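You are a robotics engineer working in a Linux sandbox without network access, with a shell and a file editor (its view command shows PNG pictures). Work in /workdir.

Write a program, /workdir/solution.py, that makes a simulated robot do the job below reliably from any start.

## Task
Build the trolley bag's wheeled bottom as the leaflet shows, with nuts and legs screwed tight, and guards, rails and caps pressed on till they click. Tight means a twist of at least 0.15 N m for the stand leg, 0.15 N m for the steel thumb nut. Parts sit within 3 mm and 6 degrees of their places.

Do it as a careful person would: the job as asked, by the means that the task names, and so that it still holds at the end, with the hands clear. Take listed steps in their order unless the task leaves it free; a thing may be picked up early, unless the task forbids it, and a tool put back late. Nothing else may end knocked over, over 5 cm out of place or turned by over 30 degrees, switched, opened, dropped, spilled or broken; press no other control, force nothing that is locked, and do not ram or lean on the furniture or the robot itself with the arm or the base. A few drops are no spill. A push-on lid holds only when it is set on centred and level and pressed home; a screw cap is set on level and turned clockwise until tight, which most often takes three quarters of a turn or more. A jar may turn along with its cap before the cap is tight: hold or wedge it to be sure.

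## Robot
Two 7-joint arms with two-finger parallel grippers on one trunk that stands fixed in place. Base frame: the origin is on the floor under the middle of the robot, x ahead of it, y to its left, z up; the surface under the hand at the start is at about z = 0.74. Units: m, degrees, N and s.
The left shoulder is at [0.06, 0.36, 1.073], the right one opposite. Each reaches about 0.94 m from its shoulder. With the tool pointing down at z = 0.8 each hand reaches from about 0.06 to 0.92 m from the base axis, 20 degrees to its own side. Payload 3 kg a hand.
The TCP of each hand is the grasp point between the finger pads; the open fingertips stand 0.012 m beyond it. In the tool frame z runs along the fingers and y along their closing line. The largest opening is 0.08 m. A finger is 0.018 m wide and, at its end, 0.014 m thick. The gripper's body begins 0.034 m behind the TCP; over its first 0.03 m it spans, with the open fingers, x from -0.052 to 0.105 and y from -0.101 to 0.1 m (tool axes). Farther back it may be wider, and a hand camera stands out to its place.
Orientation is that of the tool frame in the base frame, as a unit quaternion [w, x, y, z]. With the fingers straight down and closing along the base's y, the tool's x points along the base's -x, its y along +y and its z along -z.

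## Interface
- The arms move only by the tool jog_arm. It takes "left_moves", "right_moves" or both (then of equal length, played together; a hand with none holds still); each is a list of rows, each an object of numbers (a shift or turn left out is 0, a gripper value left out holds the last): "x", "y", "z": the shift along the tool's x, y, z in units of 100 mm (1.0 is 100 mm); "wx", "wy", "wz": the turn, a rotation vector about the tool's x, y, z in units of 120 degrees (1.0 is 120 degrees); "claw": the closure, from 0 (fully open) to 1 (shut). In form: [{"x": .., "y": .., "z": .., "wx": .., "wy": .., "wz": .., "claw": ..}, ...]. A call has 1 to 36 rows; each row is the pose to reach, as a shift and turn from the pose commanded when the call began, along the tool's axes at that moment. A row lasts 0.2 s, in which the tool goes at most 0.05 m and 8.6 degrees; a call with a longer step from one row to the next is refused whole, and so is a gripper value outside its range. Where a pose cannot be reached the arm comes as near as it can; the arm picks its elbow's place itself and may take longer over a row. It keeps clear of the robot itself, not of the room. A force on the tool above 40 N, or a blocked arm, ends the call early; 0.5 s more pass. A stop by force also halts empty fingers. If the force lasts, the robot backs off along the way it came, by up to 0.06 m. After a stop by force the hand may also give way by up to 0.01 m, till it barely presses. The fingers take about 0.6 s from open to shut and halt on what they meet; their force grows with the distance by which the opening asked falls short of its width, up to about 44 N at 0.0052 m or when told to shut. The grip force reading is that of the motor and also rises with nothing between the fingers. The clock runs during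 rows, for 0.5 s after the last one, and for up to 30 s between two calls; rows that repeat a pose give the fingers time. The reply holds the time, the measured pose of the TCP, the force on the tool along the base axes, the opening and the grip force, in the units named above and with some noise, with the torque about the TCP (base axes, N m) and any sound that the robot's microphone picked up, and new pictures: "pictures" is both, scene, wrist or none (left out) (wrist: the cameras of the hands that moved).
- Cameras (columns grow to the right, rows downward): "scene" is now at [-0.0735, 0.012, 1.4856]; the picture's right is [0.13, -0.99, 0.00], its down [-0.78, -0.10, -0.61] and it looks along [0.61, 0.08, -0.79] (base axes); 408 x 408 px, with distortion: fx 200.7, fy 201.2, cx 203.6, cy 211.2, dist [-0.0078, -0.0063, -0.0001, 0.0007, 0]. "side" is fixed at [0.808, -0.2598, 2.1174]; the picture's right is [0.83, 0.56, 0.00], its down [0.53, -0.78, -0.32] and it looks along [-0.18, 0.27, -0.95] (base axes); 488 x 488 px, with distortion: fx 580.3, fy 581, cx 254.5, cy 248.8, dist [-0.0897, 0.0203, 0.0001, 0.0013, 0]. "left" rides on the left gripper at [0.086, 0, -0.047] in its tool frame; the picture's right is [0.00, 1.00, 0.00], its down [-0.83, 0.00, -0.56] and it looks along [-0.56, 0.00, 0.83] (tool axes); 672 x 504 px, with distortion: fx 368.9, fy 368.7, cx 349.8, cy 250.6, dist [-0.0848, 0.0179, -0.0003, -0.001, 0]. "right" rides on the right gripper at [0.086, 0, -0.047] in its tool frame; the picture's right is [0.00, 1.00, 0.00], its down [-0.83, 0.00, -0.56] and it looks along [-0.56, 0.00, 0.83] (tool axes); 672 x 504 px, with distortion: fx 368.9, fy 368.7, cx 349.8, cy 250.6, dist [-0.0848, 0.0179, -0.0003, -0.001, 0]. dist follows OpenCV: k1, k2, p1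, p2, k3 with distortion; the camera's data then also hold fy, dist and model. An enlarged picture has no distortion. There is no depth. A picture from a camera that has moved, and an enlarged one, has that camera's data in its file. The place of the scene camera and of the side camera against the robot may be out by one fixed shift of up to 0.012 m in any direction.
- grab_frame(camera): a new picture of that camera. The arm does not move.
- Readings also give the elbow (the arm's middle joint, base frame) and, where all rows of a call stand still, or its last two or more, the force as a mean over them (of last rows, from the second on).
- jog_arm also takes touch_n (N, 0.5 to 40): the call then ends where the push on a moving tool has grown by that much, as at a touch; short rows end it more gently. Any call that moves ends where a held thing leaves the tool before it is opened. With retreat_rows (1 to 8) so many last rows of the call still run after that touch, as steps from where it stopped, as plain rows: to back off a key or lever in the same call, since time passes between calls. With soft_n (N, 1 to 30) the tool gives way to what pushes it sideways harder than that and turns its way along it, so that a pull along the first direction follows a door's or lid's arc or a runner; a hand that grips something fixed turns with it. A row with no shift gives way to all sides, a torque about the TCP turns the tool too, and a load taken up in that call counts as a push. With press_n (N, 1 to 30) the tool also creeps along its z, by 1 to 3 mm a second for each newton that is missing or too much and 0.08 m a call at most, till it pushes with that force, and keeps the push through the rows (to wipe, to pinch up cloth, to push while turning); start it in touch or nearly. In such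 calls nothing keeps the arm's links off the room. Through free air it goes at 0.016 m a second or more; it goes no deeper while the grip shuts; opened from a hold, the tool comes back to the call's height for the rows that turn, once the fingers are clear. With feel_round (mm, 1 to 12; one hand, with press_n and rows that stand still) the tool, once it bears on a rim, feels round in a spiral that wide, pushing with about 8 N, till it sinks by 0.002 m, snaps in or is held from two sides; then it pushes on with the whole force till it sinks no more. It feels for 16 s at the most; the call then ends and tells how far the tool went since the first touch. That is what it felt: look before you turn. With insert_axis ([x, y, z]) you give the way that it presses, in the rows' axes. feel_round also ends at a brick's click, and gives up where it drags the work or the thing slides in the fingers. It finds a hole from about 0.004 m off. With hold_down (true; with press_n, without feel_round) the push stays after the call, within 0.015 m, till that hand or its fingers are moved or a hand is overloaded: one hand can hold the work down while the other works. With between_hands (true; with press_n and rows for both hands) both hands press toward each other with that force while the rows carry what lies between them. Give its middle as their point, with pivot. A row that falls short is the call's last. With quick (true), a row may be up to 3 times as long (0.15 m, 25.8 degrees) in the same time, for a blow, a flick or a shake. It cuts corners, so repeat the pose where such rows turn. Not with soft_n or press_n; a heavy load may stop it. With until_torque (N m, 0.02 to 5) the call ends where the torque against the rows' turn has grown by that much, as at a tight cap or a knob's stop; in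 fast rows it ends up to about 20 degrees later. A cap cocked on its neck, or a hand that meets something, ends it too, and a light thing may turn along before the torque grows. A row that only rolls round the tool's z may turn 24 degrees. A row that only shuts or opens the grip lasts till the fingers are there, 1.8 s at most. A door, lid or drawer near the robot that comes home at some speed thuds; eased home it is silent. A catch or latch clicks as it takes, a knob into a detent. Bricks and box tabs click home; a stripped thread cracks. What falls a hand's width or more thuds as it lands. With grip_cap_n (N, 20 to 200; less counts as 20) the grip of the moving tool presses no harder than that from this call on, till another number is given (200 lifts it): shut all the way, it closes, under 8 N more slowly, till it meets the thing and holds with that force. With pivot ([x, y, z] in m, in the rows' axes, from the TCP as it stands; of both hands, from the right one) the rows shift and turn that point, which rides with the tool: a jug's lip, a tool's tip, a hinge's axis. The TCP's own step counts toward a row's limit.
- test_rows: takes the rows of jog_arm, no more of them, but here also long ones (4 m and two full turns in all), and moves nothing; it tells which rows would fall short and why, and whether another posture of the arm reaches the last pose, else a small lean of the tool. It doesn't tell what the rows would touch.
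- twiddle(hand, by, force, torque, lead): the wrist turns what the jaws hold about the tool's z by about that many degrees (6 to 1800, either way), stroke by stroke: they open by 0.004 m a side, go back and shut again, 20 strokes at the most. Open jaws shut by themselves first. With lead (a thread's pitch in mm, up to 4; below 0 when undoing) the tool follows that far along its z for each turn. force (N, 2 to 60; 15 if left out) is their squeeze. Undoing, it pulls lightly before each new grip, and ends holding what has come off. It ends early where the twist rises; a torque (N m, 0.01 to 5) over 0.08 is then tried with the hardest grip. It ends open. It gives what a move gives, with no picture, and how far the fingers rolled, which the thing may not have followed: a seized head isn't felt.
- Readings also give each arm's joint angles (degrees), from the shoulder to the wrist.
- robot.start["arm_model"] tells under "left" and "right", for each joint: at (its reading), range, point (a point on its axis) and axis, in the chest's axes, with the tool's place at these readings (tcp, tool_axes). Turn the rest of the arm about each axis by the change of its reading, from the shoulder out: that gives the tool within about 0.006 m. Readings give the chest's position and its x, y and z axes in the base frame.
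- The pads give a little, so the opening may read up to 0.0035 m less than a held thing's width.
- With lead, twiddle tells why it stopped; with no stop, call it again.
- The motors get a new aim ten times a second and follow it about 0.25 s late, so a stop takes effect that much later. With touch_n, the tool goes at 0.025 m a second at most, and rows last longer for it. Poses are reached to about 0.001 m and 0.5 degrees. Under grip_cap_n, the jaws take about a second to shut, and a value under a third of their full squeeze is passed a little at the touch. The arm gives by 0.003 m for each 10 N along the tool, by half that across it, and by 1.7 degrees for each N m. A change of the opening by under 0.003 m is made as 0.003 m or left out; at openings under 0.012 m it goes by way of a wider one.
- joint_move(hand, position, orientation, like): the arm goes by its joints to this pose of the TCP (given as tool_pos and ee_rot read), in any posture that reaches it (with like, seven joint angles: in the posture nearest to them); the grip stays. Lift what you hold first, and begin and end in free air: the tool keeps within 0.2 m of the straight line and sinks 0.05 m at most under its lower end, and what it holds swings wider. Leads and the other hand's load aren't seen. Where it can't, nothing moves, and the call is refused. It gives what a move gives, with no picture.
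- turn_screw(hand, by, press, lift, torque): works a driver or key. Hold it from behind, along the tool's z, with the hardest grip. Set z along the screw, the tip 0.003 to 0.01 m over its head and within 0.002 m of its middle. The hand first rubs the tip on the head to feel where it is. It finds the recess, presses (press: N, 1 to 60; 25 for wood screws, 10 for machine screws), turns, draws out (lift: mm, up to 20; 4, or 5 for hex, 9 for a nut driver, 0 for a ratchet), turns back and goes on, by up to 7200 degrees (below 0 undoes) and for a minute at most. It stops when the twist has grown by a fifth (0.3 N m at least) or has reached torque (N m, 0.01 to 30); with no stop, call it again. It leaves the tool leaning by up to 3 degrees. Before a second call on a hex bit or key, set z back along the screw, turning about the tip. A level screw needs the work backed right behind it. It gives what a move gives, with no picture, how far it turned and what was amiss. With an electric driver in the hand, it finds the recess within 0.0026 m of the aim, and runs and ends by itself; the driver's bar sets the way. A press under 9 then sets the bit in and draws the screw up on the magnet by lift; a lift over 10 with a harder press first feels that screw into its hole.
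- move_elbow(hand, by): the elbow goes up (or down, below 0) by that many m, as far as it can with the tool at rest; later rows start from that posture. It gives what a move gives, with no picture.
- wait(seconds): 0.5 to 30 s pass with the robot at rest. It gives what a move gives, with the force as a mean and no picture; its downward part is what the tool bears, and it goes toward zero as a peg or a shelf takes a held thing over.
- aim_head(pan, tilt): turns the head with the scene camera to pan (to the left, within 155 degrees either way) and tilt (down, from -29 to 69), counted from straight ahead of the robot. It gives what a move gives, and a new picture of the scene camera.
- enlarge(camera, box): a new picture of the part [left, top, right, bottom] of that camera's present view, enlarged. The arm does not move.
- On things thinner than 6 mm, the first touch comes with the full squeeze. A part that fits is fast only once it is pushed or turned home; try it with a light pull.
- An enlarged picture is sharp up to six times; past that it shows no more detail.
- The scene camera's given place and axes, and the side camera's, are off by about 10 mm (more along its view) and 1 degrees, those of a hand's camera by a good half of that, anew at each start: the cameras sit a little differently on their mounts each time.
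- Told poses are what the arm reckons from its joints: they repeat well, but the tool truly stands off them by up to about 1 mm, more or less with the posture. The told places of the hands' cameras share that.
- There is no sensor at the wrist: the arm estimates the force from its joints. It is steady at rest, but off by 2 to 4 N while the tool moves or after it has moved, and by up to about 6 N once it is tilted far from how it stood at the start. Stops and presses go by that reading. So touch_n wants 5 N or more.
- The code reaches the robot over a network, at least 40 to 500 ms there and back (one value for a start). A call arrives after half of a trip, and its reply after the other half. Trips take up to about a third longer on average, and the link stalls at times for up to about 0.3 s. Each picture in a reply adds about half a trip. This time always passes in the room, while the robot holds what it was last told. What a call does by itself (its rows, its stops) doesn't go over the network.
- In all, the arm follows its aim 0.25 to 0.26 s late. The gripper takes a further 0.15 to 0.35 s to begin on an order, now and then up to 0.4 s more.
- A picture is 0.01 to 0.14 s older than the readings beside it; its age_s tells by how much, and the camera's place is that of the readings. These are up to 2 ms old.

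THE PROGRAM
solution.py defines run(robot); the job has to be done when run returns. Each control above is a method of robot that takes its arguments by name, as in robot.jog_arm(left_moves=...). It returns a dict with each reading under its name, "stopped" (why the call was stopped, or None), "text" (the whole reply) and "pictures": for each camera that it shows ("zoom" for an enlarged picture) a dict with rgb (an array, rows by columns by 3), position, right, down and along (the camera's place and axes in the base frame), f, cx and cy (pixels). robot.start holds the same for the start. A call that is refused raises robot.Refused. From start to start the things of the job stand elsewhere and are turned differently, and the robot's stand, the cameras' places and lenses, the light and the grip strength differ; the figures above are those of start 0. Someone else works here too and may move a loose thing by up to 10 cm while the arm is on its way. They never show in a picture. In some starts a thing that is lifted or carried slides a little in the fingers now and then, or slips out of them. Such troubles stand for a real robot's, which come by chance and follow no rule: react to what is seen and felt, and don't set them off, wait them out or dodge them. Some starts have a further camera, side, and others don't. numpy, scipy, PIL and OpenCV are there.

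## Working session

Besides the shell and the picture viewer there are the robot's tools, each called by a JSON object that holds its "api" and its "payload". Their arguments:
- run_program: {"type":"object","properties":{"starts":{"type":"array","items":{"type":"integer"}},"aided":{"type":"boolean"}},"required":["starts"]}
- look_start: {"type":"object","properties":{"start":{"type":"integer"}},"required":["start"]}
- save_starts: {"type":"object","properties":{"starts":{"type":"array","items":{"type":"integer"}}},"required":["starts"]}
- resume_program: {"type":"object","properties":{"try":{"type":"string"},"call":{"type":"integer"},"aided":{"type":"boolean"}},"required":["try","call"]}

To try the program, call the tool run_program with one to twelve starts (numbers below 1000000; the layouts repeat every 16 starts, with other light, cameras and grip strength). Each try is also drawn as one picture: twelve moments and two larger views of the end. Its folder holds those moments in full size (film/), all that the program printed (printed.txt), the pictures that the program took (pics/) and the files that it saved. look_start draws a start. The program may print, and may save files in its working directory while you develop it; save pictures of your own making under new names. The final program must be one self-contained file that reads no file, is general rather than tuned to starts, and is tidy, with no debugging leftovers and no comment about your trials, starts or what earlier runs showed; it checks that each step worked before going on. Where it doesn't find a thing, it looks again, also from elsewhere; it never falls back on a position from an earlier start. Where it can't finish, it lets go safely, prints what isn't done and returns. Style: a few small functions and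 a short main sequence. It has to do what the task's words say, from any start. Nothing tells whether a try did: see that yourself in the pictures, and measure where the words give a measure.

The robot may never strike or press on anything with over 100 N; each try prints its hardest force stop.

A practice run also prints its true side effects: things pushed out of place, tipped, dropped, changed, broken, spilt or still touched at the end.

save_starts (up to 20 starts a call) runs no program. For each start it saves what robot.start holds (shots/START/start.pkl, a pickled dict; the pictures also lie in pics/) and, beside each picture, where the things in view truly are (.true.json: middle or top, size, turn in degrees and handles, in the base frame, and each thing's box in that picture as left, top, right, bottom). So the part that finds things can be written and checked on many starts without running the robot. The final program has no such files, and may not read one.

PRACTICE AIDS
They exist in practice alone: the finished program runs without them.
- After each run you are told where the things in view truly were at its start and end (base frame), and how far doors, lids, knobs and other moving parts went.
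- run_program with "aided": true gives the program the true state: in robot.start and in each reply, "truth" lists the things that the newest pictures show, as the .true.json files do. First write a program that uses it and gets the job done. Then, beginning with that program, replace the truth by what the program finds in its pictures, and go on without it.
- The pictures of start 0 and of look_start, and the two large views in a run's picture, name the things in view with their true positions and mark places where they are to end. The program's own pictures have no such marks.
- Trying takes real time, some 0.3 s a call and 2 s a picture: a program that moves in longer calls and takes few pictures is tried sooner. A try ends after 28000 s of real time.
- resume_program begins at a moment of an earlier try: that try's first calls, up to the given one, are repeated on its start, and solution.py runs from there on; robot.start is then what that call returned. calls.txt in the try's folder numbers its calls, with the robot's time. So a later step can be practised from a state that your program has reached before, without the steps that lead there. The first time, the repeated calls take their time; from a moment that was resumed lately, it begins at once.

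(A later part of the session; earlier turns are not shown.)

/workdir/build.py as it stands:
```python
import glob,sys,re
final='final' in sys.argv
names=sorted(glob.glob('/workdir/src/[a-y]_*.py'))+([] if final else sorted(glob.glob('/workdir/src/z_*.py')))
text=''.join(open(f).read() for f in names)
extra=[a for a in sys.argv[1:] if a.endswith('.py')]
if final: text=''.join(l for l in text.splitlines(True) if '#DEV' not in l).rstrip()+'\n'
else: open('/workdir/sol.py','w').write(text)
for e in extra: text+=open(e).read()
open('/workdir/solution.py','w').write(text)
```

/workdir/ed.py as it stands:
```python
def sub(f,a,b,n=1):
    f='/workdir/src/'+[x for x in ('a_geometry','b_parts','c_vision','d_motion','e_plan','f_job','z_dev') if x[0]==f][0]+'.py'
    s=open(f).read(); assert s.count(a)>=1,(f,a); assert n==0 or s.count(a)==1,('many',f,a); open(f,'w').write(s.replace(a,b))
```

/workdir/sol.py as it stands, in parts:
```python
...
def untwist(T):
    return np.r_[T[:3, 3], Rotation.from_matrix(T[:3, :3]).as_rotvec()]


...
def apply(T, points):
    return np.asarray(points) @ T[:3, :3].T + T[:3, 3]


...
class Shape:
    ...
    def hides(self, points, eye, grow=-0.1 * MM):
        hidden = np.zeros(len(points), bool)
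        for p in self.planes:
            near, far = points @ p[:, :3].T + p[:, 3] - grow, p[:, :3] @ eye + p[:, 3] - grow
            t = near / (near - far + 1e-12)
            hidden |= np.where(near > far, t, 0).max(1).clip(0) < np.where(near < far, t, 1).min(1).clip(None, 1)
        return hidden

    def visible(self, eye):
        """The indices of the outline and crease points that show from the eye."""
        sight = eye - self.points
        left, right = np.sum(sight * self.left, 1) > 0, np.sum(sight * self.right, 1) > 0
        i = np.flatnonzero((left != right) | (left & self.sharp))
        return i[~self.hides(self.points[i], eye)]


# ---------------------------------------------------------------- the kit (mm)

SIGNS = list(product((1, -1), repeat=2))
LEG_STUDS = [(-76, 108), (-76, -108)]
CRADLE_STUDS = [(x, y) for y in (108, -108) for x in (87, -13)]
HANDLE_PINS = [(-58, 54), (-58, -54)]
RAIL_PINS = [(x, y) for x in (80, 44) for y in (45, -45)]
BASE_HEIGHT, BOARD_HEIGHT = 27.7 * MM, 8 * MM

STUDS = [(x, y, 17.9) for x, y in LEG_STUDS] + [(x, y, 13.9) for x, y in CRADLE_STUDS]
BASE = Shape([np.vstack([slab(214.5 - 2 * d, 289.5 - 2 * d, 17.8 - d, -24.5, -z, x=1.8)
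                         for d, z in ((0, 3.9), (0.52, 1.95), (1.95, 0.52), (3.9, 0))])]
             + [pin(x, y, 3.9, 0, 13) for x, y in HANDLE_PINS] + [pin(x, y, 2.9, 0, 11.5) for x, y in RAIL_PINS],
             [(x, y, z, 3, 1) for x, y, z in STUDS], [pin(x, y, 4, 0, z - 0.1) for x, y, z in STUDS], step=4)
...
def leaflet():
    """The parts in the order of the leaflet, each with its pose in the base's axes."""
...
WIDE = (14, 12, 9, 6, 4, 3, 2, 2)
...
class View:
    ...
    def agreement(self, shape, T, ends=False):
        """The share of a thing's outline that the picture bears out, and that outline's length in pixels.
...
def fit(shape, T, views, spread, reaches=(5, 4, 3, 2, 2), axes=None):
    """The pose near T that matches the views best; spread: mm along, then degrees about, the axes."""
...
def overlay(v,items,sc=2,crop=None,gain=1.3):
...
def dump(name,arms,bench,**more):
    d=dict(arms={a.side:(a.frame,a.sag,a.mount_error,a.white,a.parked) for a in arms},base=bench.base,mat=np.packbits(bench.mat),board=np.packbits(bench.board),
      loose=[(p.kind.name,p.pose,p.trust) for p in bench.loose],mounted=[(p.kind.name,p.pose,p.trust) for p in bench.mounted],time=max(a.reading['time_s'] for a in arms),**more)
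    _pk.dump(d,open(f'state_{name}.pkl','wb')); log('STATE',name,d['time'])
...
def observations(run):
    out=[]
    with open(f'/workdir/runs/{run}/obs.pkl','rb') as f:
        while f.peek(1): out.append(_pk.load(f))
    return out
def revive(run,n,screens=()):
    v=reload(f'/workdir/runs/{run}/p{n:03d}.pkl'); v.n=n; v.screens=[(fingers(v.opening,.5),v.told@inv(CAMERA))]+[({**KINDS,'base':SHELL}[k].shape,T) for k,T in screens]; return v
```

```bash
cd /workdir; grep "out of reach" runs/022_*/log.txt | grep -v start25 | sed 's/runs\/022_start//; s/\/log.txt:   \.//; s/\(right\|left\) hand out of reach, approached as far as the arm can://; s/(1 is at the shoulder[^)]*)//' | sed -E 's/\[[-0-9., ]+, [-0-9., ]+\] [-0-9.]+ 0\.[0-9]+ J/J/' | cut -c1-230 | head -70
```

```text
18 2196.0 l 15  [425.2 141.1 945.3] [  4.7 -41.7  -0.4] J -65 86 98  row 5 (row 5: the arm would meet the robot's body; short by 0.004 m and 0.0 degrees)
20 725.8 l 21  [ 652.3 -251.4  993.3] [-45.5 -14.9  -0.2] J 39 69 24  row 21 (row 21: the arm is stretched; short by 0.005 m and 0.0 degrees)
20 726.9 l 1  [ 652.1 -252.7  991.6] [-45.7 -15.   -0. ] J 41 67 16  row 1 (row 1: the arm is stretched; short by 0.006 m and 0.0 degrees)
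20 1132.3 l 21  [ 652.4 -252.3  992.1] [-45.4 -14.9  -0.1] J 39 71 28  row 21 (row 21: the arm is stretched; short by 0.006 m and 0.0 degrees)
20 1134.2 l 1  [ 652.1 -253.1  991.9] [-45.9 -15.   -0. ] J 39 70 27  row 1 (row 1: the arm is stretched; short by 0.005 m and 0.0 degrees)
20 1543.5 l 21  [ 651.7 -251.3  989.9] [-45.5 -14.6  -0.3] J 36 70 36  row 21 (row 21: the arm is stretched; short by 0.006 m and 0.0 degrees)
20 1544.6 l 1  [ 652.  -252.1  988.6] [-45.5 -14.6   0. ] J 37 70 35  row 1 (row 1: the arm is stretched; short by 0.006 m and 0.0 degrees)
20 1954.5 l 21  [ 655.9 -247.9  995.3] [-45.2 -15.   -0.2] J -125 -71 140  row 21 (row 21: the arm is stretched; short by 0.009 m and 1.0 degrees)
20 1955.9 l 1  [ 655.9 -248.4  995.2] [-45.2 -15.1  -0.1] J -125 -72 141  row 1 (row 1: the arm is stretched; short by 0.009 m and 1.0 degrees)
20 3282.1 l 21  [ 658.5 -247.   990.6] [-44.7 -14.7   0.1] J 36 70 35  row 21 (row 21: the arm is stretched; short by 0.014 m and 1.0 degrees)
20 3283.3 l 1  [ 658.  -247.4  991. ] [-44.6 -14.6   0. ] J 38 72 33  row 1 (row 1: the arm is stretched; short by 0.012 m and 1.0 degrees)
21 2155.2 r 17  [ 401.  -242.3  959.8] [ 16.  -22.7   0.4] J -57 -27 58  row 10 (row 10: joint 6, 7 at its end ; short by 0.03 m and 4.0 degrees)
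21 2171.8 r 11  [ 401.9 -238.4  957.2] [ 16.6 -22.6   0.5] J -57 -26 59  row 2 (row 2: joint 6, 7 at its end ; short by 0.029 m and 5.0 degrees)
21 2175.8 r 9  [ 404.2 -221.   947. ] [ 18.4 -21.3   0.2] J -62 -26 67  row 2 (row 2: joint 6, 7 at its end ; short by 0.021 m and 3.0 degrees)
21 2179.4 r 7  [ 407.3 -194.9  929.4] [ 21.2 -19.4   0.5] J -70 -26 79  row 1 (row 1: joint 6, 7 at its end ; short by 0.01 m and 1.0 degrees)
21 2180.4 r 6  [ 409.7 -178.4  917.5] [ 23.3 -18.4   0.3] J -75 -26 87  row 1 (row 1: joint 6, 7 at its end ; short by 0.021 m and 3.0 degrees)
21 2181.7 r 6  [ 410.5 -162.9  906.4] [ 25.3 -17.4   0.6] J -79 -27 93  row 1 (row 1: joint 6, 7 at its end ; short by 0.019 m and 3.0 degrees)
21 2182.7 r 5  [ 412.3 -154.4  899.9] [ 26.1 -17.    0.8] J -82 -27 97  row 1 (row 1: joint 6, 7 at its end ; short by 0.032 m and 4.0 degrees)
21 2184.8 r 21 {'touch_n': 9} [ 413.5 -139.5  886.9] [ 28.4 -15.9   0.4] J -86 -29 104  row 6 (row 6: joint 6, 7 at its end ; short by 0.004 m and 1.0 degrees)
21 2186.8 r 21 {'touch_n': 9} [ 415.3 -127.1  876.6] [ 29.4 -14.9   0.8] J -90 -30 109  row 5 (row 5: joint 6, 7 at its end ; short by 0.005 m and 1.0 degrees)
21 2188.6 r 21 {'touch_n': 9} [ 416.2 -118.1  868.6] [ 30.8 -14.7   0.9] J -92 -31 112  row 4 (row 4: joint 6, 7 at its end ; short by 0.005 m and 1.0 degrees)
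21 2190.3 r 21 {'touch_n': 9} [ 417.1 -109.4  860.6] [ 31.7 -14.2   1.1] J -95 -31 116  row 4 (row 4: joint 6, 7 at its end ; short by 0.005 m and 1.0 degrees)
21 2191.8 r 21 {'touch_n': 9} [ 417.8 -104.   855.3] [ 32.6 -14.1   1.1] J -96 -32 118  row 3 (row 3: joint 6, 7 at its end ; short by 0.005 m and 1.0 degrees)
21 2193.3 r 21 {'touch_n': 9} [418.  -98.2 850.4] [ 33.3 -13.5   0.9] J -98 -32 120  row 3 (row 3: joint 6, 7 at its end ; short by 0.005 m and 1.0 degrees)
21 2194.9 r 21 {'touch_n': 9} [418.8 -93.  845.6] [ 34.  -13.4   1. ] J -99 -33 121  row 3 (row 3: joint 6, 7 at its end ; short by 0.005 m and 1.0 degrees)
21 2196.4 r 21 {'touch_n': 9} [419.1 -86.7 841. ] [ 34.4 -13.    1.2] J -99 -35 122  row 3 (row 3: joint 6, 7 at its end ; short by 0.005 m and 1.0 degrees)
21 2198.6 r 1  [418.5 -88.7 850.3] [ 34.8 -13.7   1.4] J -98 -33 121  row 1 (row 1: joint 6, 7 at its end ; short by 0.025 m and 1.0 degrees)
21 2199.7 r 1  [418.4 -89.9 857.2] [ 34.9 -14.1   1.1] J -97 -32 119  row 1 (row 1: joint 6, 7 at its end ; short by 0.019 m and 1.0 degrees)
21 2201.3 r 13  [417.9 -90.8 861.6] [ 34.9 -14.7   1.3] J -96 -31 119  row 1 (row 1: joint 6, 7 at its end ; short by 0.031 m and 0.0 degrees)
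```

```bash
cd /workdir; for s in 17 22 23 27; do echo "=== $s"; grep -v '^   \. ' runs/022_start$s/log.txt | cut -c1-140 | grep -B16 -A12 "leg is not on its thread" | head -70; done
```

```text
=== 17
lowered [ 0.4 -0.3  0.5]
   picture 234 inspect leg
   picture 235 inspect leg
measure leg [487.  -26.  766.6] 0.0 0.8 [0.64, 0.66] [271, 96]
cost 1.9 direct 1.9 start 0.0 finish 1.9 0
plan right True [32. -0.  0.] [119.  -0.   0.] [-76. 108.   9.] 0 0 150
   picture 236 over leg
measure leg [486.9 -26.  766.6] 0.0 0.9 [0.63, 0.66, 0.66] [466, 146]
taken -1.0 [-0.2 -0.1 -0.2  0.  -0.   0.1]
   picture 237 hover leg
held leg [ 0.6 -0.   0.6 -0.2 -1.1  0. ] 0.61
base [ 0.2  0.2  0.   0.   0.  -0. ] [  0.91 610.77]
lowered [ 0.4 -0.4  8.9]
   picture 238 screw
base [ 9.3 -2.6 -0.8  0.1 -0.  -0.2] [  0.76 800.64]
gap leg [-0.1 -0.6 -1.9] [-0.  -0.5 -0. ] [  0.35 463.83]
TROUBLE the leg is not on its thread
   picture 239 base again
base [-7.8  2.4 -0.1 -0.   0.   0.1] [  0.85 756.58]
   picture 240 seat
   picture 241 seat
base [ 3.4 -0.1 -0.3 -0.1  0.1 -0. ] [  0.8  720.43]
gap leg [-0.1 -0.5 -0.9] [-0.4 -0.   0. ] [  0.52 404.69]
base [-3.7 -2.3 -0.1  0.1 -0.1  0.1] [  0.86 852.33]
gap leg [-0.4  0.1  0.8] [ 0.2  0.7 -0. ] [  0.5  473.27]
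cost 2.4 direct 2.4 start 0.1 finish 2.3 0
   picture 242 screw
base [ 0.1  2.3  0.1  0.   0.  -0.2] [  0.9  548.09]
gap leg [-0.4 -0.3  5.3] [0.3 0.3 0.1] [  0.65 611.21]
=== 22
cost 1.9 direct 1.9 start 0.0 finish 1.9 0
plan left True [-20.  -0.   0.] [39. -0.  0.] [ -76. -108.    9.] 0 0 150
   picture 248 over leg
measure leg [662.1 194.  794.5] 0.0 2.9 [0.48, 0.61, 0.62] [312, 179]
taken -1.1 [ 0.1  0.2 -0.4  0.   0.1  0. ]
   picture 249 hover leg
held leg [ 0.6  0.1  0.5 -0.5 -1.2  0. ] 0.49
base [ 0.3  0.6 -0.1 -0.1 -0.  -0.2] [  0.71 820.26]
lowered [-0.8  0.8  5.2]
   picture 250 screw
base [ 0.3  0.2 -0.   0.  -0.   0.1] [  0.88 477.13]
gap leg [-0.1  0.4  3.9] [ 0.3 -0.2  0. ] [  0.62 590.39]
taken -0.6 [-0.   0.5 -0.3 -0.   0.1 -0. ]
   picture 251 screw
base [-0.3  4.1 -0.8 -0.1 -0.1 -0.1] [  0.7  754.65]
gap leg [ 0.2 -0.1 -1.4] [0.3 0.2 0. ] [  0.21 488.57]
TROUBLE the leg is not on its thread
   picture 252 base again
base [-0.8 -4.2 -0.7  0.  -0.1  0.1] [  0.77 977.02]
   picture 253 seat
   picture 254 seat
base [ 0.7 -0.   0.2 -0.  -0.  -0.1] [  0.87 697.88]
gap leg [-0.2  0.2  3.4] [ 0.2 -0.1 -0. ] [  0.65 433.3 ]
base [-0.1  0.3  0.3 -0.  -0.   0. ] [  0.83 411.27]
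gap leg [-0.1  0.1  3.2] [ 0.3  0.2 -0. ] [  0.57 443.68]
cost 2.4 direct 2.4 start 0.1 finish 2.3 0
   picture 255 screw
base [-0.4 -0.4 -0.2 -0.   0.   0.2] [  0.77 495.41]
gap leg [ 0.4 -0.1  3.3] [0.4 0.2 0.1] [  0.69 666.38]
=== 23
lowered [0.2 0.2 5.3]
   picture 232 screw
base [-0.1 -1.8  0.1 -0.  -0.   0.3] [  0.92 489.16]
gap leg [0.2 0.7 4.5] [ 0.5 -0.2 -0.1] [  0.6  669.61]
taken -0.8 [-0.   0.3  0.1 -0.  -0.3 -0.2]
   picture 233 screw
base [-0.2  0.4  0.2 -0.  -0.  -0.1] [  0.78 411.45]
gap leg [-0.3  0.5  4.5] [-0.4 -0.3 -0. ] [  0.67 692.74]
taken -1.0 [ 0.3 -0.1 -0.1  0.1  0.1 -0.4]
   picture 234 screw
base [ 0.2  0.2 -0.1  0.   0.  -0.1] [  0.83 601.22]
gap leg [-0.5  0.5  4. ] [ 0.  -0.3  0.1] [  0.64 687.8 ]
taken -1.0 [ 0.3  0.5 -0.1 -0.1 -0.   0. ]
   picture 235 screw
base [-0.   3.7 -0.5 -0.1 -0.  -0. ] [  0.69 800.41]
gap leg [ 1.  -0.9 -1.3] [ 0.3 -0.1 -0. ] [  0.29 556.2 ]
TROUBLE the leg is not on its thread
   picture 236 base again
base [ 0.2 -4.5 -0.   0.   0.  -0.1] [   0.83 1035.02]
   picture 237 seat
   picture 238 seat
base [-0.6  0.4  0.  -0.  -0.   0.1] [  0.85 713.38]
gap leg [-0.3  0.2  2.4] [0.  0.1 0. ] [  0.71 472.  ]
base [-0.1  0.1  0.2 -0.  -0.   0. ] [  0.86 415.99]
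gap leg [-0.1  0.4  2.3] [ 0.2  0.1 -0. ] [  0.58 473.09]
cost 2.6 direct 2.6 start 0.2 finish 2.4 0
   picture 239 screw
base [ 0.7 -0.2 -0.3 -0.1 -0.  -0.2] [  0.74 500.04]
gap leg [ 0.1 -0.3  2.2] [ 0.1  0.5 -0. ] [  0.59 616.48]
=== 27
[('leg', 0.67, 6), ('wheel', 0.8, 2), ('wheel', 0.8, 1), ('guard', 0.86, 1), ('guard', 0.85, 4)]
   picture 240 inspect leg
   picture 241 inspect leg
measure leg [515.6 129.5 773.7] 0.0 0.4 [0.65, 0.69] [288, 183]
cost 3.2 direct 3.2 start 0.1 finish 3.2 0
plan left True [-34.  -0.   0.] [-2. -0.  0.] [ -76. -108.    9.] 0 0 135
   picture 242 over leg
measure leg [515.1 129.8 774.5] 0.0 0.7 [0.59, 0.7, 0.67] [481, 231]
taken -1.0 [ 0.3 -0.2  0.1  0.1 -0.   0.1]
   picture 243 hover leg
held leg [-1.  -0.1  0.7  0.2  1.4 -0. ] 0.61
base [ 5.   0.4  0.1  0.   0.  -0.2] [  0.76 582.7 ]
lowered [-0.  -0.1  8.8]
   picture 244 screw
base [-8.4  0.3  0.3 -0.  -0.   0. ] [  0.85 648.18]
gap leg [-0.  -0.   0.4] [ 0.2 -0.2  0. ] [  0.14 535.6 ]
TROUBLE the leg is not on its thread
   picture 245 base again
base [ 0.4 -0.2 -0.8  0.1 -0.   0.1] [   0.93 1009.13]
   picture 246 seat
   picture 247 seat
base [ 0.7  5.8 -1.1 -0.   0.   0.1] [  0.81 706.99]
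gap leg [ 0.1 -0.1 -1.3] [ 0.1  0.4 -0. ] [  0.29 372.97]
base [ 5.4 -5.8  0.2  0.  -0.  -0. ] [  0.8  726.34]
gap leg [-0.1 -0.3 -3.3] [-0.1 -0.1 -0. ] [  0.23 363.14]
stray leg [-33.9   5.7  -0.8] 0.23
   picture 248 survey
   picture 249 survey
   picture 250 survey
```

```bash
cd /workdir; cat ov.py; cat > t32.py <<'E'
from sol import *
import sys,glob
for run in sys.argv[1:]:
    for what,name,pose,vs in observations(run):
        if what!='base': continue
        n,scr=vs[0]; v=revive(run,n,scr)
        sp=(2,2,0.5,0.1,0.1,1)
        A=fit(BASE,pose,[v],sp,(4,3,2,2)); B=fit(BASE,pose,[v],sp,WIDE)
        d=lambda T:(untwist(inv(pose)@T)[[0,1,2,5]]*(1e3,1e3,1e3,57)).round(1)
        a,b=v.agreement(BASE,A),v.agreement(BASE,B)
        if norm((A-B)[:3,3])>0.001 or a[0]<0.68: print(run,n,v.p['tag'],d(A),np.round(a,2),d(B),np.round(b,2),flush=True)
E
(python3 t32.py 022_start17 022_start22 022_start23 > /tmp/a.txt & python3 t32.py 022_start27 022_start31 022_start30 > /tmp/b.txt; wait); cat /tmp/a.txt /tmp/b.txt
```

```text
# ov.py RUN what name [n-th ...] : overlays of recorded observations
from sol import *
import sys
run,name=sys.argv[1:3]; want=[int(a) for a in sys.argv[3:]]
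ims=[]; done=set()
for what,nm,pose,vs in observations(run)[::-1]:
    if nm!=name: continue
    for n,s in vs:
        if n in want and n not in done:
            done.add(n); v=revive(run,n,s); im=overlay(v,[({**KINDS,'base':SHELL}[nm].shape,pose)],sc=3,crop=60,gain=2.0); k=min(530/im.shape[1],450/im.shape[0]); im=cv2.resize(im,None,fx=k,fy=k)
            im=np.pad(im,((0,452-im.shape[0]),(0,532-im.shape[1]),(0,0))); cv2.putText(im,f'{n} {what}',(4,14),0,.5,(0,255,0)); ims.append((n,im))
ims=[i for _,i in sorted(ims,key=lambda t:t[0])]
while len(ims)%3: ims.append(ims[0]*0)
cv2.imwrite('v/a.png',np.vstack([np.hstack(ims[k:k+3]) for k in range(0,len(ims),3)]))
022_start17 126 screw [-0.  -0.1  0.1 -0.1] [   0.79 1145.54] [ 0.1  2.6  0.3 -0.1] [   0.64 1097.07]
022_start17 127 screw [-0.1 -0.3  0.  -0. ] [   0.77 1139.27] [ 0.   2.2  0.2 -0.1] [   0.62 1112.15]
022_start17 128 screw [-0.3 -0.1  0.3 -0.1] [   0.78 1151.58] [-0.3  2.3  0.5 -0.1] [   0.62 1099.49]
022_start17 129 screw [ 0.1 -0.3  0.2 -0.1] [   0.78 1133.81] [ 0.1  2.3  0.4 -0. ] [   0.62 1106.54]
022_start17 130 screw [ 0.3 -0.3  0.3  0. ] [   0.81 1149.94] [0.3 1.9 0.3 0. ] [   0.63 1101.43]
022_start17 179 seat [-0.3  0.2  0.2 -0. ] [   0.8  1024.97] [3.  0.3 0.1 0. ] [   0.74 1023.87]
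022_start17 193 seat [-0.3  0.4  0.  -0. ] [   0.81 1027.65] [ 1.1  0.6 -0.2 -0. ] [  0.78 974.09]
022_start17 238 screw [ 0.8 -0.1  0.2 -0.2] [  0.71 849.4 ] [-0.9 -1.   0.1 -1.1] [  0.46 851.83]
022_start17 239 base again [-0.3  2.4  0.1  0.1] [  0.34 886.06] [-7.8  2.4 -0.1  0.1] [  0.85 756.58]
022_start17 240 seat [-0.4 -0.2  0.2 -0.1] [  0.78 723.88] [ 3.4 -0.1 -0.3 -0. ] [  0.8  720.43]
022_start17 241 seat [-3.7  0.4 -0.1  0.1] [  0.87 869.86] [-3.7 -2.3 -0.1  0.1] [  0.86 852.33]
022_start17 247 tighten [ 0.1  0.   0.  -0.2] [  0.87 648.64] [-0.1  1.1  0.1 -0. ] [  0.8 643.4]
022_start17 285 seat [-0.1 -0.7 -0.2 -0.1] [  0.85 832.59] [-0.   1.9 -0.1 -0.2] [  0.84 831.48]
022_start22 57 tighten [ 0.8  0.2 -0.5  0.2] [  0.54 560.86] [ 0.3  0.6  0.  -0.1] [  0.74 574.42]
022_start22 59 screw [-0.5 -1.1  0.4  1.1] [  0.21 842.14] [-4.1  2.9  0.  -2.3] [  0.86 818.52]
022_start22 61 tighten [ 0.  -0.1  0.  -0. ] [  0.67 798.78] [-0.  -0.1 -0.  -0. ] [  0.67 798.69]
022_start22 62 tighten [-0.1  0.1  0.2 -0.1] [  0.67 830.15] [-0.1  0.1  0.3 -0.1] [  0.71 817.07]
022_start22 106 tighten [-0.1 -0.3  0.7  0. ] [  0.61 645.58] [-0.1 -0.3  0.7  0. ] [  0.6  645.71]
022_start22 107 tighten [-0.1  0.   0.5 -0.1] [  0.62 654.79] [-0.1  0.   0.5 -0.1] [  0.62 654.79]
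022_start22 114 tighten [-0.1 -0.3 -0.2  0.2] [  0.31 307.62] [2.9 0.7 1.4 0.2] [  0.59 360.25]
022_start22 123 hover nut [ 0.2 -0.5  0.3 -0.2] [   0.79 1258.83] [ 0.5  1.4 -0.1 -0.4] [   0.57 1252.35]
022_start22 125 screw [ 0.6  0.4  0.1 -0.1] [   0.77 1145.48] [ 0.7  2.4 -0.2 -0.2] [   0.6  1138.23]
022_start22 127 screw [-0.2  0.2  0.2 -0.2] [   0.78 1145.88] [-0.1  2.3 -0.1 -0.3] [   0.6  1147.99]
022_start22 128 screw [-0.2 -0.6  0.2 -0.1] [   0.76 1165.74] [-0.1  1.4  0.  -0.1] [   0.61 1156.12]
022_start22 129 screw [0.8 0.1 0.1 0. ] [   0.78 1145.29] [ 0.9  2.2 -0.  -0. ] [   0.6  1143.08]
022_start22 178 hover rail [ 0.7  4.5 -0.4 -0.4] [  0.35 801.35] [-1.3  7.9 -1.7 -0.6] [  0.64 792.92]
022_start22 179 check rail [0.2 0.7 0.4 0.3] [  0.21 763.57] [-3.8  2.  -0.  -0.2] [  0.51 725.03]
022_start22 195 check cap [ 0.8 -0.5  0.4 -0.2] [  0.77 525.84] [ 0.8  1.5  0.1 -0.2] [  0.89 516.4 ]
022_start22 241 hover leg [ 1.  -0.  -0.2 -0.2] [  0.62 202.77] [ 0.9 -0.1 -0.2 -0.2] [  0.64 202.71]
022_start22 251 screw [-0.5 -0.4 -0.1 -0. ] [  0.68 777.02] [-0.3  4.1 -0.8 -0.1] [  0.7  754.65]
022_start22 252 base again [-0.8  2.8 -0.5  0.1] [  0.62 979.03] [-0.8 -4.2 -0.7  0.1] [  0.77 977.02]
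022_start22 259 screw [ 1.3 -1.1  0.1 -0.1] [  0.54 781.34] [ 2.5 -1.8  0.  -0.8] [  0.84 790.03]
022_start22 280 check guard [ 0.   1.1  0.  -1. ] [  0.17 233.16] [-1.3  3.5 -0.  -0.8] [  0.89 237.13]
022_start22 281 base again [ 0.7 -0.9 -0.1 -0.3] [  0.33 903.71] [ 4.6 -0.8 -0.1 -0.1] [  0.85 928.58]
022_start23 41 tighten [-0.  -0.4  0.   0.3] [  0.62 485.24] [ 0.  -0.4 -0.   0.3] [  0.57 484.68]
022_start23 44 screw [ 0.4 -0.3  0.   0. ] [  0.16 863.5 ] [-5.4  0.1 -0.2 -0.1] [  0.27 818.83]
022_start23 47 tighten [ 0.9 -1.1  0.   1.1] [  0.13 658.9 ] [-4.3  3.   0.  -2.2] [  0.71 652.56]
022_start23 93 screw [ 0.   0.5 -0.8 -0.3] [  0.65 805.08] [-0.5 -1.   0.  -0.3] [  0.8 770.6]
022_start23 97 tighten [0.  0.3 0.3 0.1] [  0.66 704.2 ] [0.  0.3 0.3 0.1] [  0.65 704.1 ]
022_start23 98 tighten [-0.  -0.3  0.1  0. ] [  0.6  686.69] [-0.  -0.3  0.1  0. ] [  0.61 686.72]
022_start23 101 tighten [-0.2  0.1  0.1 -0.1] [  0.67 552.91] [-0.2  0.   0.1 -0.1] [  0.67 552.95]
022_start23 104 tighten [-0.5 -0.3  0.2  0.1] [  0.66 717.21] [-0.5 -0.3  0.2  0.1] [  0.66 717.23]
022_start23 105 tighten [0.4 0.  0.3 0. ] [  0.6  694.16] [0.4 0.  0.3 0. ] [  0.6  694.06]
022_start23 111 tighten [ 0.9 -0.2 -0.3  0.1] [  0.19 433.7 ] [ 4.1  3.2  0.3 -2.1] [  0.82 390.43]
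022_start23 158 check rail [ 0.3 -0.3 -1.   0.3] [  0.35 728.65] [3.4 2.1 0.3 0.1] [  0.86 737.09]
022_start23 174 check cap [ 0.5 -0.1 -0.2  0.1] [  0.17 477.28] [ 2.   0.   0.1 -0.3] [  0.8  438.32]
022_start23 235 screw [-0.1 -0.4 -0.1  0. ] [  0.75 812.84] [-0.   3.7 -0.5 -0. ] [  0.69 800.41]
022_start23 236 base again [ 0.2  2.3 -0.2 -0. ] [   0.64 1030.64] [ 0.2 -4.5 -0.  -0.1] [   0.83 1035.02]
022_start23 244 tighten [-0.   0.4 -0.1  0.1] [  0.67 563.23] [-0.   0.4 -0.1  0.1] [  0.67 563.2 ]
022_start23 247 tighten [ 0.2 -0.3 -0.   0. ] [  0.66 591.84] [ 0.2 -0.3 -0.   0. ] [  0.66 591.86]
022_start23 248 tighten [0.1 0.1 0.1 0. ] [  0.66 758.92] [0.1 0.1 0.1 0. ] [  0.66 758.81]
022_start23 249 screw [ 0.  -0.3  0.  -0. ] [  0.66 723.85] [ 0.  -0.3  0.  -0. ] [  0.66 723.9 ]
022_start23 250 screw [ 1.9 -0.9 -0.6 -1. ] [  0.64 685.08] [ 1.9 -1.  -0.5 -1. ] [  0.63 694.77]
022_start23 271 hover guard [1.  0.1 0.1 0. ] [  0.66 485.3 ] [1.  0.1 0.1 0. ] [  0.67 485.26]
022_start27 83 tighten [0.  0.2 0.2 0. ] [  0.51 482.71] [0.  0.2 0.2 0. ] [  0.52 482.7 ]
022_start27 90 tighten [ 0.  -0.4  0.2  0.1] [  0.51 485.03] [ 0.2 -0.4  0.1  0.1] [  0.51 484.24]
022_start27 91 tighten [ 0.6  0.2  0.1 -0. ] [  0.57 503.69] [ 0.6  0.2  0.1 -0. ] [  0.58 503.75]
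022_start27 92 tighten [-0.4 -1.3 -0.1 -0.1] [  0.59 456.25] [-0.2 -1.4 -0.1  0. ] [  0.61 454.23]
022_start27 93 tighten [-0.6 -1.1 -0.1 -0.1] [  0.59 473.4 ] [-0.1 -1.2 -0.3  0. ] [  0.62 493.12]
022_start27 94 check nut [-0.1 -0.7 -0.3  0. ] [  0.72 777.11] [-0.7 -2.2  0.3 -0. ] [  0.81 776.63]
022_start27 98 hover nut [-0.2  0.7  0.1  0. ] [   0.67 1115.86] [-0.2  0.7  0.1  0. ] [   0.68 1115.81]
022_start27 101 screw [ 0.7 -0.3  0.2  0.2] [   0.72 1140.98] [0.9 3.7 0.2 0.1] [   0.6  1103.24]
022_start27 105 tighten [-0.1  0.2 -0.  -0.1] [   0.67 1108.85] [-0.1  0.2 -0.  -0.1] [   0.67 1108.88]
022_start27 163 check cap [ 0.  -0.  -0.1 -0.1] [  0.83 973.69] [-1.   0.9 -0.2  0.5] [  0.49 970.49]
022_start27 178 hover leg [0.7 0.8 0.  0.2] [  0.6  519.76] [-1.6  0.6  0.2  0.2] [  0.68 521.73]
022_start27 182 hover leg [0.5 0.2 0.2 0. ] [  0.34 663.34] [ 2.4  0.5 -0.1  0. ] [  0.9  663.68]
022_start27 183 screw [ 0.3 -0.4 -0.1  0. ] [  0.67 850.56] [ 0.4 -1.9 -0.5  0.1] [  0.72 851.79]
022_start27 189 tighten [-0.1  0.6  0.  -0.2] [  0.85 598.71] [ 0.1  3.3  0.2 -0.2] [  0.73 591.16]
022_start27 190 tighten [ 0.4 -0.4 -0.1  0.1] [  0.89 551.77] [ 0.4 -2.2 -0.2  0.1] [  0.93 526.64]
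022_start27 194 tighten [ 0.1  0.1 -0.2 -0. ] [  0.87 545.94] [ 0.1  2.2 -0.  -0. ] [  0.77 541.7 ]
022_start27 197 tighten [-0.3  0.5  0.1  0. ] [  0.85 596.6 ] [-0.2  3.4  0.3  0.1] [  0.73 614.97]
022_start27 210 hover leg [-1.  -0.2 -0.   0.1] [  0.57 642.2 ] [-0.  -0.8 -0.1 -0.5] [  0.49 643.31]
022_start27 212 seat [-0.2  0.6 -0.2  0. ] [  0.7  726.61] [-0.2  4.3 -0.2  0.1] [  0.84 726.34]
022_start27 213 seat [-0.4  0.6  0.3  0.1] [  0.4  680.93] [ 4.6 -3.8 -0.1  0. ] [  0.83 703.66]
022_start27 226 hover leg [ 0.6  0.2 -0.2  0.1] [  0.35 628.61] [-4.1 -0.5  0.  -0.5] [  0.49 655.16]
022_start27 227 base again [-0.  -0.5 -0.6 -0.1] [   0.33 1003.97] [-4.4 -0.6 -0.5 -0.1] [  0.93 900.27]
022_start27 228 seat [-0.7  0.4  0.2  0.1] [  0.76 706.28] [-0.7  2.9 -0.4  0.1] [  0.87 698.39]
022_start27 229 seat [ 0.  -2.6  0.5  0.1] [  0.72 717.17] [ 3.7 -3.  -1.3  0. ] [  0.86 713.68]
022_start27 243 hover leg [-0.9  0.4 -0.1 -0.1] [  0.44 635.23] [ 5.   0.4  0.1 -0.2] [  0.76 582.7 ]
022_start27 244 screw [ 1.1  0.  -0.  -0. ] [  0.35 637.33] [ 1.2 -0.  -0.  -0.1] [  0.36 637.71]
022_start27 246 seat [ 0.7  0.5 -1.   0.1] [  0.64 708.08] [ 0.7  5.8 -1.1  0.1] [  0.81 706.99]
022_start27 247 seat [-1.1 -1.1  0.1  0.1] [  0.37 659.81] [ 5.4 -5.8  0.2 -0. ] [  0.8  726.34]
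022_start27 258 base again [-1.  -0.1 -0.6 -0.2] [  0.33 983.83] [-5.8 -0.2 -0.5 -0.1] [  0.91 896.94]
022_start27 259 seat [-0.5  0.4 -0.3  0. ] [  0.71 724.97] [-0.5  4.  -0.2  0.1] [  0.84 725.05]
022_start27 260 seat [-0.1  0.6  0.2  0.1] [  0.37 674.02] [ 4.8 -4.  -0.3  0. ] [  0.84 698.49]
022_start27 271 base again [-0.   0.1 -0.8 -0.1] [   0.34 1003.32] [-4.3  0.  -0.7 -0.1] [  0.92 906.86]
022_start27 272 seat [-0.6  0.3  0.1  0.1] [  0.78 706.4 ] [-0.6  3.  -0.4  0. ] [  0.85 708.4 ]
022_start27 273 seat [-0.2 -3.   0.3  0.1] [  0.68 712.3 ] [ 3.3 -3.3 -1.3  0. ] [  0.87 714.48]
022_start31 29 hover nut [ 0.5 -0.5  0.2  0.1] [  0.56 333.56] [ 0.5 -0.5  0.2  0.1] [  0.56 333.64]
022_start31 97 tighten [ 0.7 -0.6  0.2 -0.1] [  0.46 492.77] [ 0.7 -0.6  0.2 -0.1] [  0.46 492.53]
022_start31 98 tighten [ 0.5 -0.6  0.1  0. ] [  0.66 420.17] [ 0.5 -0.6  0.1  0. ] [  0.66 420.17]
022_start31 109 seat [ 0.2  0.1  0.5 -0. ] [   0.74 1428.01] [ 0.2  3.3  0.4 -0. ] [   0.63 1411.05]
022_start31 122 hover nut [ 0.2  0.3 -0.5  0.1] [   0.16 1031.79] [-0.9  3.2  0.  -0.5] [   0.66 1028.9 ]
022_start31 128 screw [ 0.2 -0.2  0.3  0. ] [   0.68 1084.76] [ 0.2 -0.2  0.3  0. ] [   0.68 1084.83]
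022_start31 129 tighten [-0.   0.1  0.3 -0. ] [  0.57 942.65] [-0.   0.1  0.3 -0. ] [  0.56 942.74]
022_start31 152 check rail [ 0.6  0.5  0.4 -0.1] [  0.31 566.2 ] [1.6 0.5 1.  0.3] [  0.78 560.14]
022_start31 166 hover cap [-0.   0.1  0.1  0. ] [  0.83 494.76] [ 0.1 -1.2  0.2  0. ] [  0.86 479.26]
022_start31 190 screw [-0.4  0.2 -0.3  0.1] [  0.9  462.66] [-0.5  2.6 -0.3  0. ] [  0.77 468.36]
022_start31 191 tighten [-0.4  1.  -0.7 -0.3] [  0.27 538.09] [-1.5 -0.2 -0.3  0.1] [  0.91 539.27]
022_start31 193 tighten [ 0.  -0.1 -0.4 -0. ] [  0.9  651.39] [-0.2  2.4  0.1  0. ] [  0.81 659.15]
022_start31 194 tighten [ 0.1  0.2  0.  -0. ] [  0.66 646.22] [ 0.3 -2.6 -0.3 -0. ] [  0.92 632.51]
022_start31 201 tighten [ 0.3  0.1 -0.4 -0. ] [  0.92 639.18] [ 0.1  1.7  0.1 -0. ] [  0.81 653.99]
022_start31 202 tighten [-0.1 -0.4  0.   0. ] [  0.67 637.65] [ 0.1 -2.2 -0.4  0. ] [  0.89 624.43]
022_start31 206 screw [-0.8 -0.6 -0.2 -0.5] [  0.27 748.35] [-4.8 -3.3  0.3 -2.4] [  0.4  768.86]
022_start31 219 screw [-0.5  0.1  0.  -0.1] [  0.86 771.3 ] [-0.4  2.6 -0.5 -0.1] [  0.78 758.66]
022_start31 221 seat [-0.   0.3  0.3 -0. ] [  0.73 849.22] [-0.1  3.5  0.  -0. ] [  0.76 835.15]
022_start31 222 seat [-0.2  0.5 -0.1  0.1] [  0.52 657.78] [-0.2 -3.3 -0.1  0.1] [  0.83 671.29]
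022_start31 223 screw [ 0.1  0.1 -0.  -0. ] [  0.59 608.61] [ 0.1  0.1  0.  -0. ] [  0.59 608.68]
022_start31 224 screw [ 0.  -0.1  0.4 -0. ] [  0.67 799.24] [ 0.1  4.9 -0.4 -0.1] [  0.69 773.4 ]
022_start31 225 base again [-0.1  2.8 -0.2  0.1] [  0.66 915.6 ] [-0.1  2.8 -0.1  0.1] [  0.66 915.67]
022_start31 226 seat [-0.   0.9  0.3  0. ] [  0.5  873.57] [-0.   4.6  0.2 -0. ] [  0.6 863. ]
022_start31 259 check guard [-0.1 -0.3 -0.  -0.4] [  0.22 227.52] [ 0.2 -3.6 -0.1 -0.4] [  0.93 232.22]
022_start31 265 seat [ 0.2  0.   0.3 -0. ] [   0.71 1003.71] [ 0.2  3.1  0.4 -0. ] [  0.75 976.83]
022_start31 266 seat [ 0.5  0.2  0.  -0. ] [  0.53 371.03] [ 0.4 -3.1  0.1 -0. ] [  0.81 488.13]
022_start30 93 tighten [0.3 0.4 0.2 0.1] [  0.64 635.52] [0.3 0.4 0.2 0.1] [  0.63 635.48]
022_start30 99 tighten [ 0.3  0.3  0.3 -0. ] [  0.65 635.56] [ 0.3  0.3  0.3 -0. ] [  0.64 649.29]
022_start30 105 tighten [-0.   0.1  0.4 -0.1] [  0.64 686.48] [-0.   0.1  0.4 -0.1] [  0.64 686.38]
022_start30 106 tighten [-0.3  0.2  0.4 -0.1] [  0.64 699.42] [-0.3  0.2  0.4 -0.1] [  0.64 699.42]
022_start30 107 tighten [0.2 0.1 0.3 0. ] [  0.59 711.47] [0.2 0.1 0.3 0. ] [  0.59 711.51]
022_start30 108 tighten [ 0.1 -0.2  0.2 -0. ] [  0.6  707.18] [ 0.1 -0.3  0.3  0. ] [  0.61 695.1 ]
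022_start30 118 screw [ 0.1 -0.5 -0.1 -0. ] [   0.75 1065.84] [ 0.1  1.9 -0.2 -0. ] [   0.62 1048.63]
022_start30 119 screw [ 0.6  0.8 -0.2 -0.2] [   0.54 1078.24] [ 1.5  0.1 -0.6 -0.8] [   0.46 1050.86]
022_start30 127 screw [ 0.2 -0.3 -0.1 -0. ] [   0.75 1112.99] [ 0.2  2.2 -0.1 -0.1] [   0.62 1100.83]
022_start30 168 check cap [ 0.  -0.7  0.1 -0.1] [  0.2  430.69] [-2.3 -0.8  0.1 -0.3] [  0.87 444.19]
022_start30 173 hover collar [ 0.2  0.5 -0.1 -0.1] [  0.68 575.22] [ 0.3  0.5 -0.1 -0.1] [  0.68 575.28]
022_start30 179 hover collar [-0.1 -0.8  0.  -0.1] [  0.69 835.9 ] [ 0.2  1.7 -0.8 -0. ] [  0.63 821.01]
022_start30 180 check collar [-0.8  0.7 -0.4 -0.1] [  0.66 739.45] [-0.8  0.7 -0.4 -0.1] [  0.66 739.36]
022_start30 182 seat [-0.2  0.7 -0.1  0. ] [  0.72 759.69] [-0.1  4.4 -1.   0. ] [  0.74 737.44]
022_start30 183 seat [-0.4 -0.6  0.2  0.1] [  0.43 711.21] [ 4.8 -4.   0.1  0.1] [  0.79 713.19]
022_start30 195 hover collar [-0.5  0.1  0.2  0.3] [  0.26 632.68] [-5.1 -0.1  0.1  0.1] [  0.71 643.97]
022_start30 206 hover leg [ 0.3  0.6 -0.2  0. ] [  0.63 569.59] [ 0.3  0.6 -0.2  0. ] [  0.63 569.6 ]
022_start30 207 screw [-0.7 -0.4  0.1 -0. ] [  0.58 475.63] [-0.7 -0.4  0.1 -0. ] [  0.58 475.61]
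022_start30 208 screw [ 0.4  0.1 -0.1  0.1] [  0.63 535.52] [ 0.4  0.2 -0.1  0.1] [  0.63 530.91]
022_start30 209 screw [ 0.4 -0.1 -0.2  0. ] [  0.62 531.19] [ 0.4 -0.1 -0.2  0. ] [  0.62 531.13]
022_start30 210 screw [-0.5  0.5 -0.1  0.1] [  0.62 539.89] [-0.5  0.5 -0.1  0.1] [  0.62 539.92]
022_start30 211 screw [ 0.2 -0.1 -0.2 -0.1] [  0.63 526.25] [ 0.2 -0.1 -0.2 -0.1] [  0.63 526.21]
022_start30 212 screw [ 0.1 -0.4 -0.   0.1] [  0.66 532.66] [ 0.1 -0.5 -0.   0.1] [  0.66 532.65]
022_start30 213 screw [-0.2 -0.3  0.1  0. ] [  0.66 651.06] [-0.3 -0.3  0.1  0. ] [  0.66 651.04]
022_start30 219 check leg [-0.1 -0.4 -0.3  0. ] [  0.58 609.65] [-0.1 -0.4 -0.3 -0. ] [  0.58 609.65]
022_start30 234 screw [-0.7  1.3 -0.   0.3] [  0.41 630.28] [ 2.6  1.2 -0.2  0.3] [  0.92 625.07]
```

```bash
cd /workdir; cat > t33.py <<'E'
from sol import *
import sys,glob
ims=[]
for a in sys.argv[1:]:
    s,n0=a.split(':'); run=glob.glob(f'runs/*{s}')[0][5:]
    for what,name,pose,vs in observations(run):
        if what!='base' or vs[0][0]!=int(n0): continue
        n,scr=vs[0]; v=revive(run,n,scr)
        im=overlay(v,[(BASE,pose)],sc=1.15,gain=1.6); cv2.putText(im,a,(4,14),0,.5,(0,255,0)); ims.append(im); break
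while len(ims)%2: ims.append(ims[0]*0)
cv2.imwrite('v/a.png',np.vstack([np.hstack(ims[k:k+2]) for k in range(0,len(ims),2)]))
E
python3 t33.py 022_start27:246 022_start27:243 022_start17:238 022_start23:235
```

```text
(no output)
```

View /workdir/v/a.png

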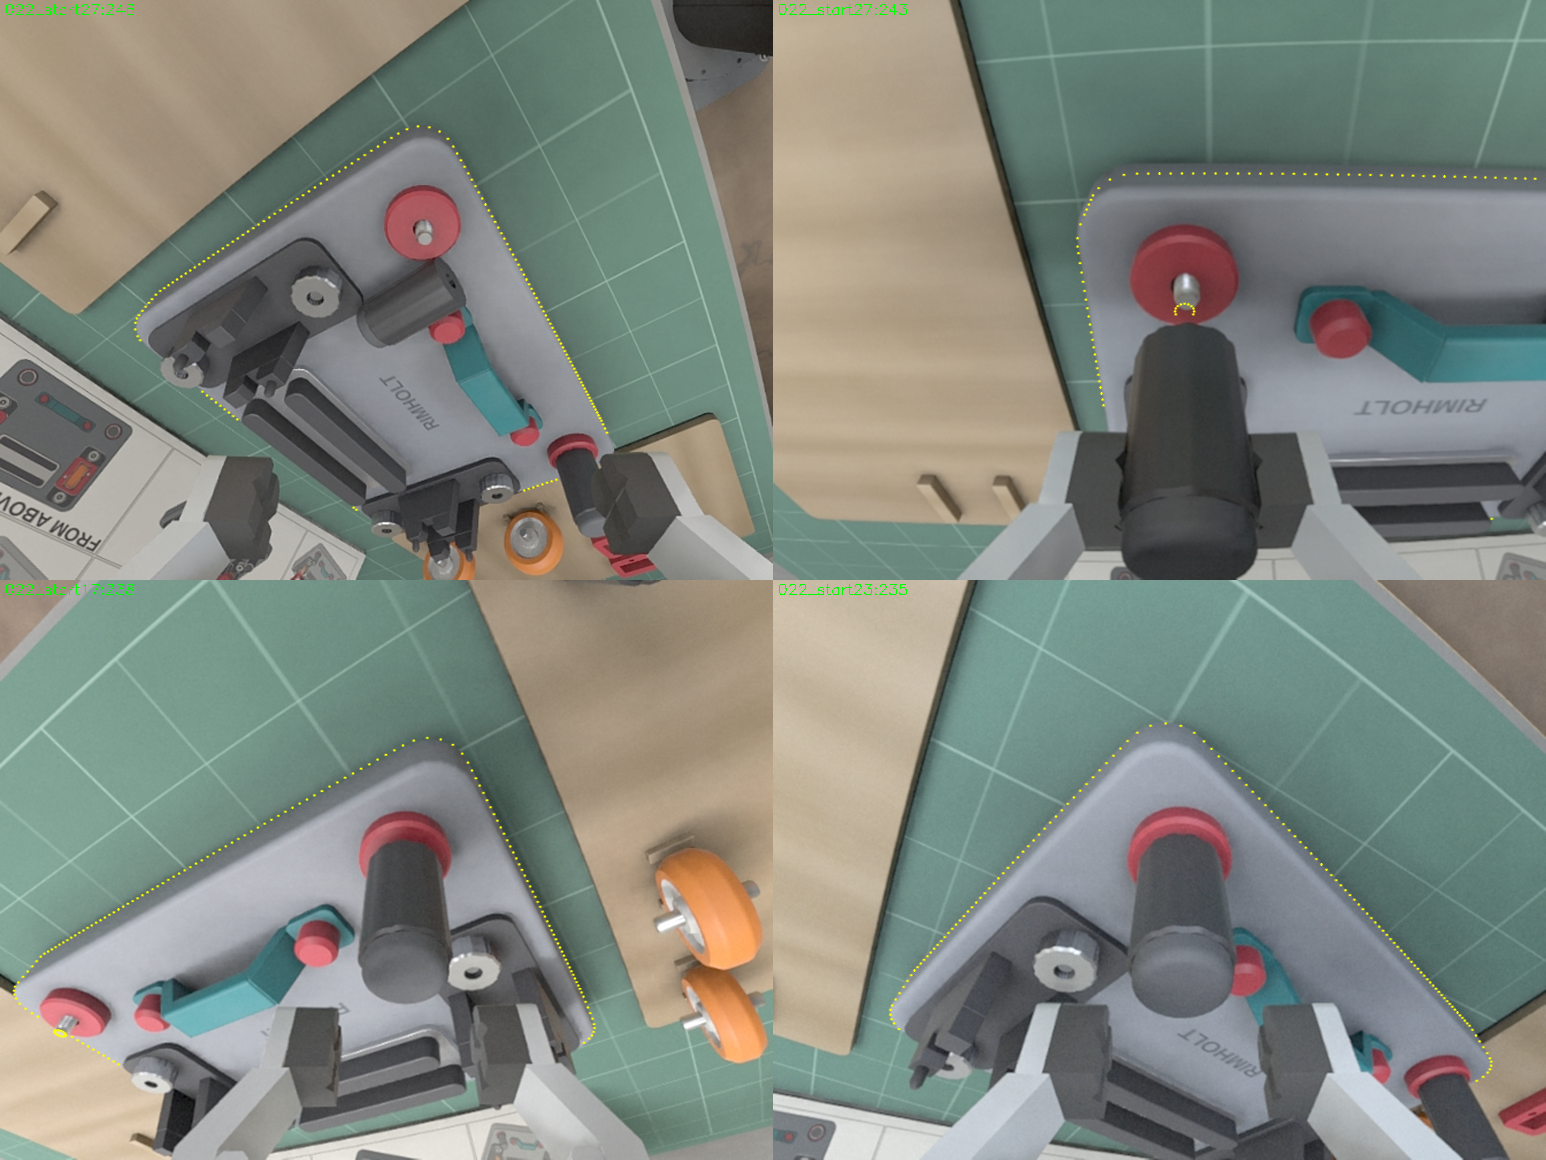

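```bash
cd /workdir; python3 - <<'E'
from ed import sub
sub('a','''        return i[~self.hides(self.points[i], eye)]
''','''        return i[~self.hides(self.points[i], eye)]

    def joined(self, other, T):
        """This shape with another one fixed to it at a pose; every other edge point of that one is enough."""
        whole = copy(self)
        whole.solids = self.solids + [apply(T, s) for s in other.solids]
        whole.planes = self.planes + [p @ inv(T) for p in other.planes]
        whole.points = np.r_[self.points, apply(T, other.points[::2])]
        whole.spans, whole.left, whole.right = (np.r_[getattr(self, name), k * getattr(other, name)[::2] @ T[:3, :3].T]
                                                for name, k in (("spans", 2), ("left", 1), ("right", 1)))
        whole.sharp = np.r_[self.sharp, other.sharp[::2]]
        return whole
''')
E
python3 build.py; cat > t34.py <<'E'
from sol import *
import sys,glob,time,pickle
L=leaflet(); W=[BASE]
for p in L: W.append(W[-1].joined(p.shape,p.pose))
def split(scr,pose):
    for k in range(len(scr)):
        if all(len(scr)-k<=20 and s[0]==p.kind.name and np.allclose(inv(pose)@s[1],p.pose,atol=1e-6) for s,p in zip(scr[k:],L)): return scr[:k],len(scr)-k
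    return scr,0
if __name__=='__main__':
  for run in sys.argv[1:]:
    out=[]; t0=time.time()
    for what,name,pose,vs in observations(run):
        if what!='base': continue
        n,scr=vs[0]; rest,m=split(scr,pose); v=revive(run,n,rest); vb=revive(run,n,scr)
        sp=(2,2,0.5,0.1,0.1,1)
        A=fit(W[m],pose,[v],sp,WIDE); B=fit(BASE,A,[vb],sp,(2,2)); C=fit(BASE,pose,[vb],sp,WIDE)
        out.append((n,v.p['tag'],m,pose,A,B,C,v.agreement(W[m],A),vb.agreement(BASE,B),vb.agreement(BASE,C)))
    pickle.dump(out,open(f'/tmp/{run}.pkl','wb')); print(run,len(out),time.time()-t0)
E
export OMP_NUM_THREADS=1 OPENBLAS_NUM_THREADS=1; (python3 t34.py 022_start17 022_start22 > /tmp/a.txt & python3 t34.py 022_start27 022_start31  > /tmp/b.txt; wait); cat /tmp/a.txt /tmp/b.txt
```

```text
022_start17 189 62.550533294677734
022_start22 169 57.55955195426941
022_start27 158 53.423349380493164
022_start31 177 62.9426429271698
```

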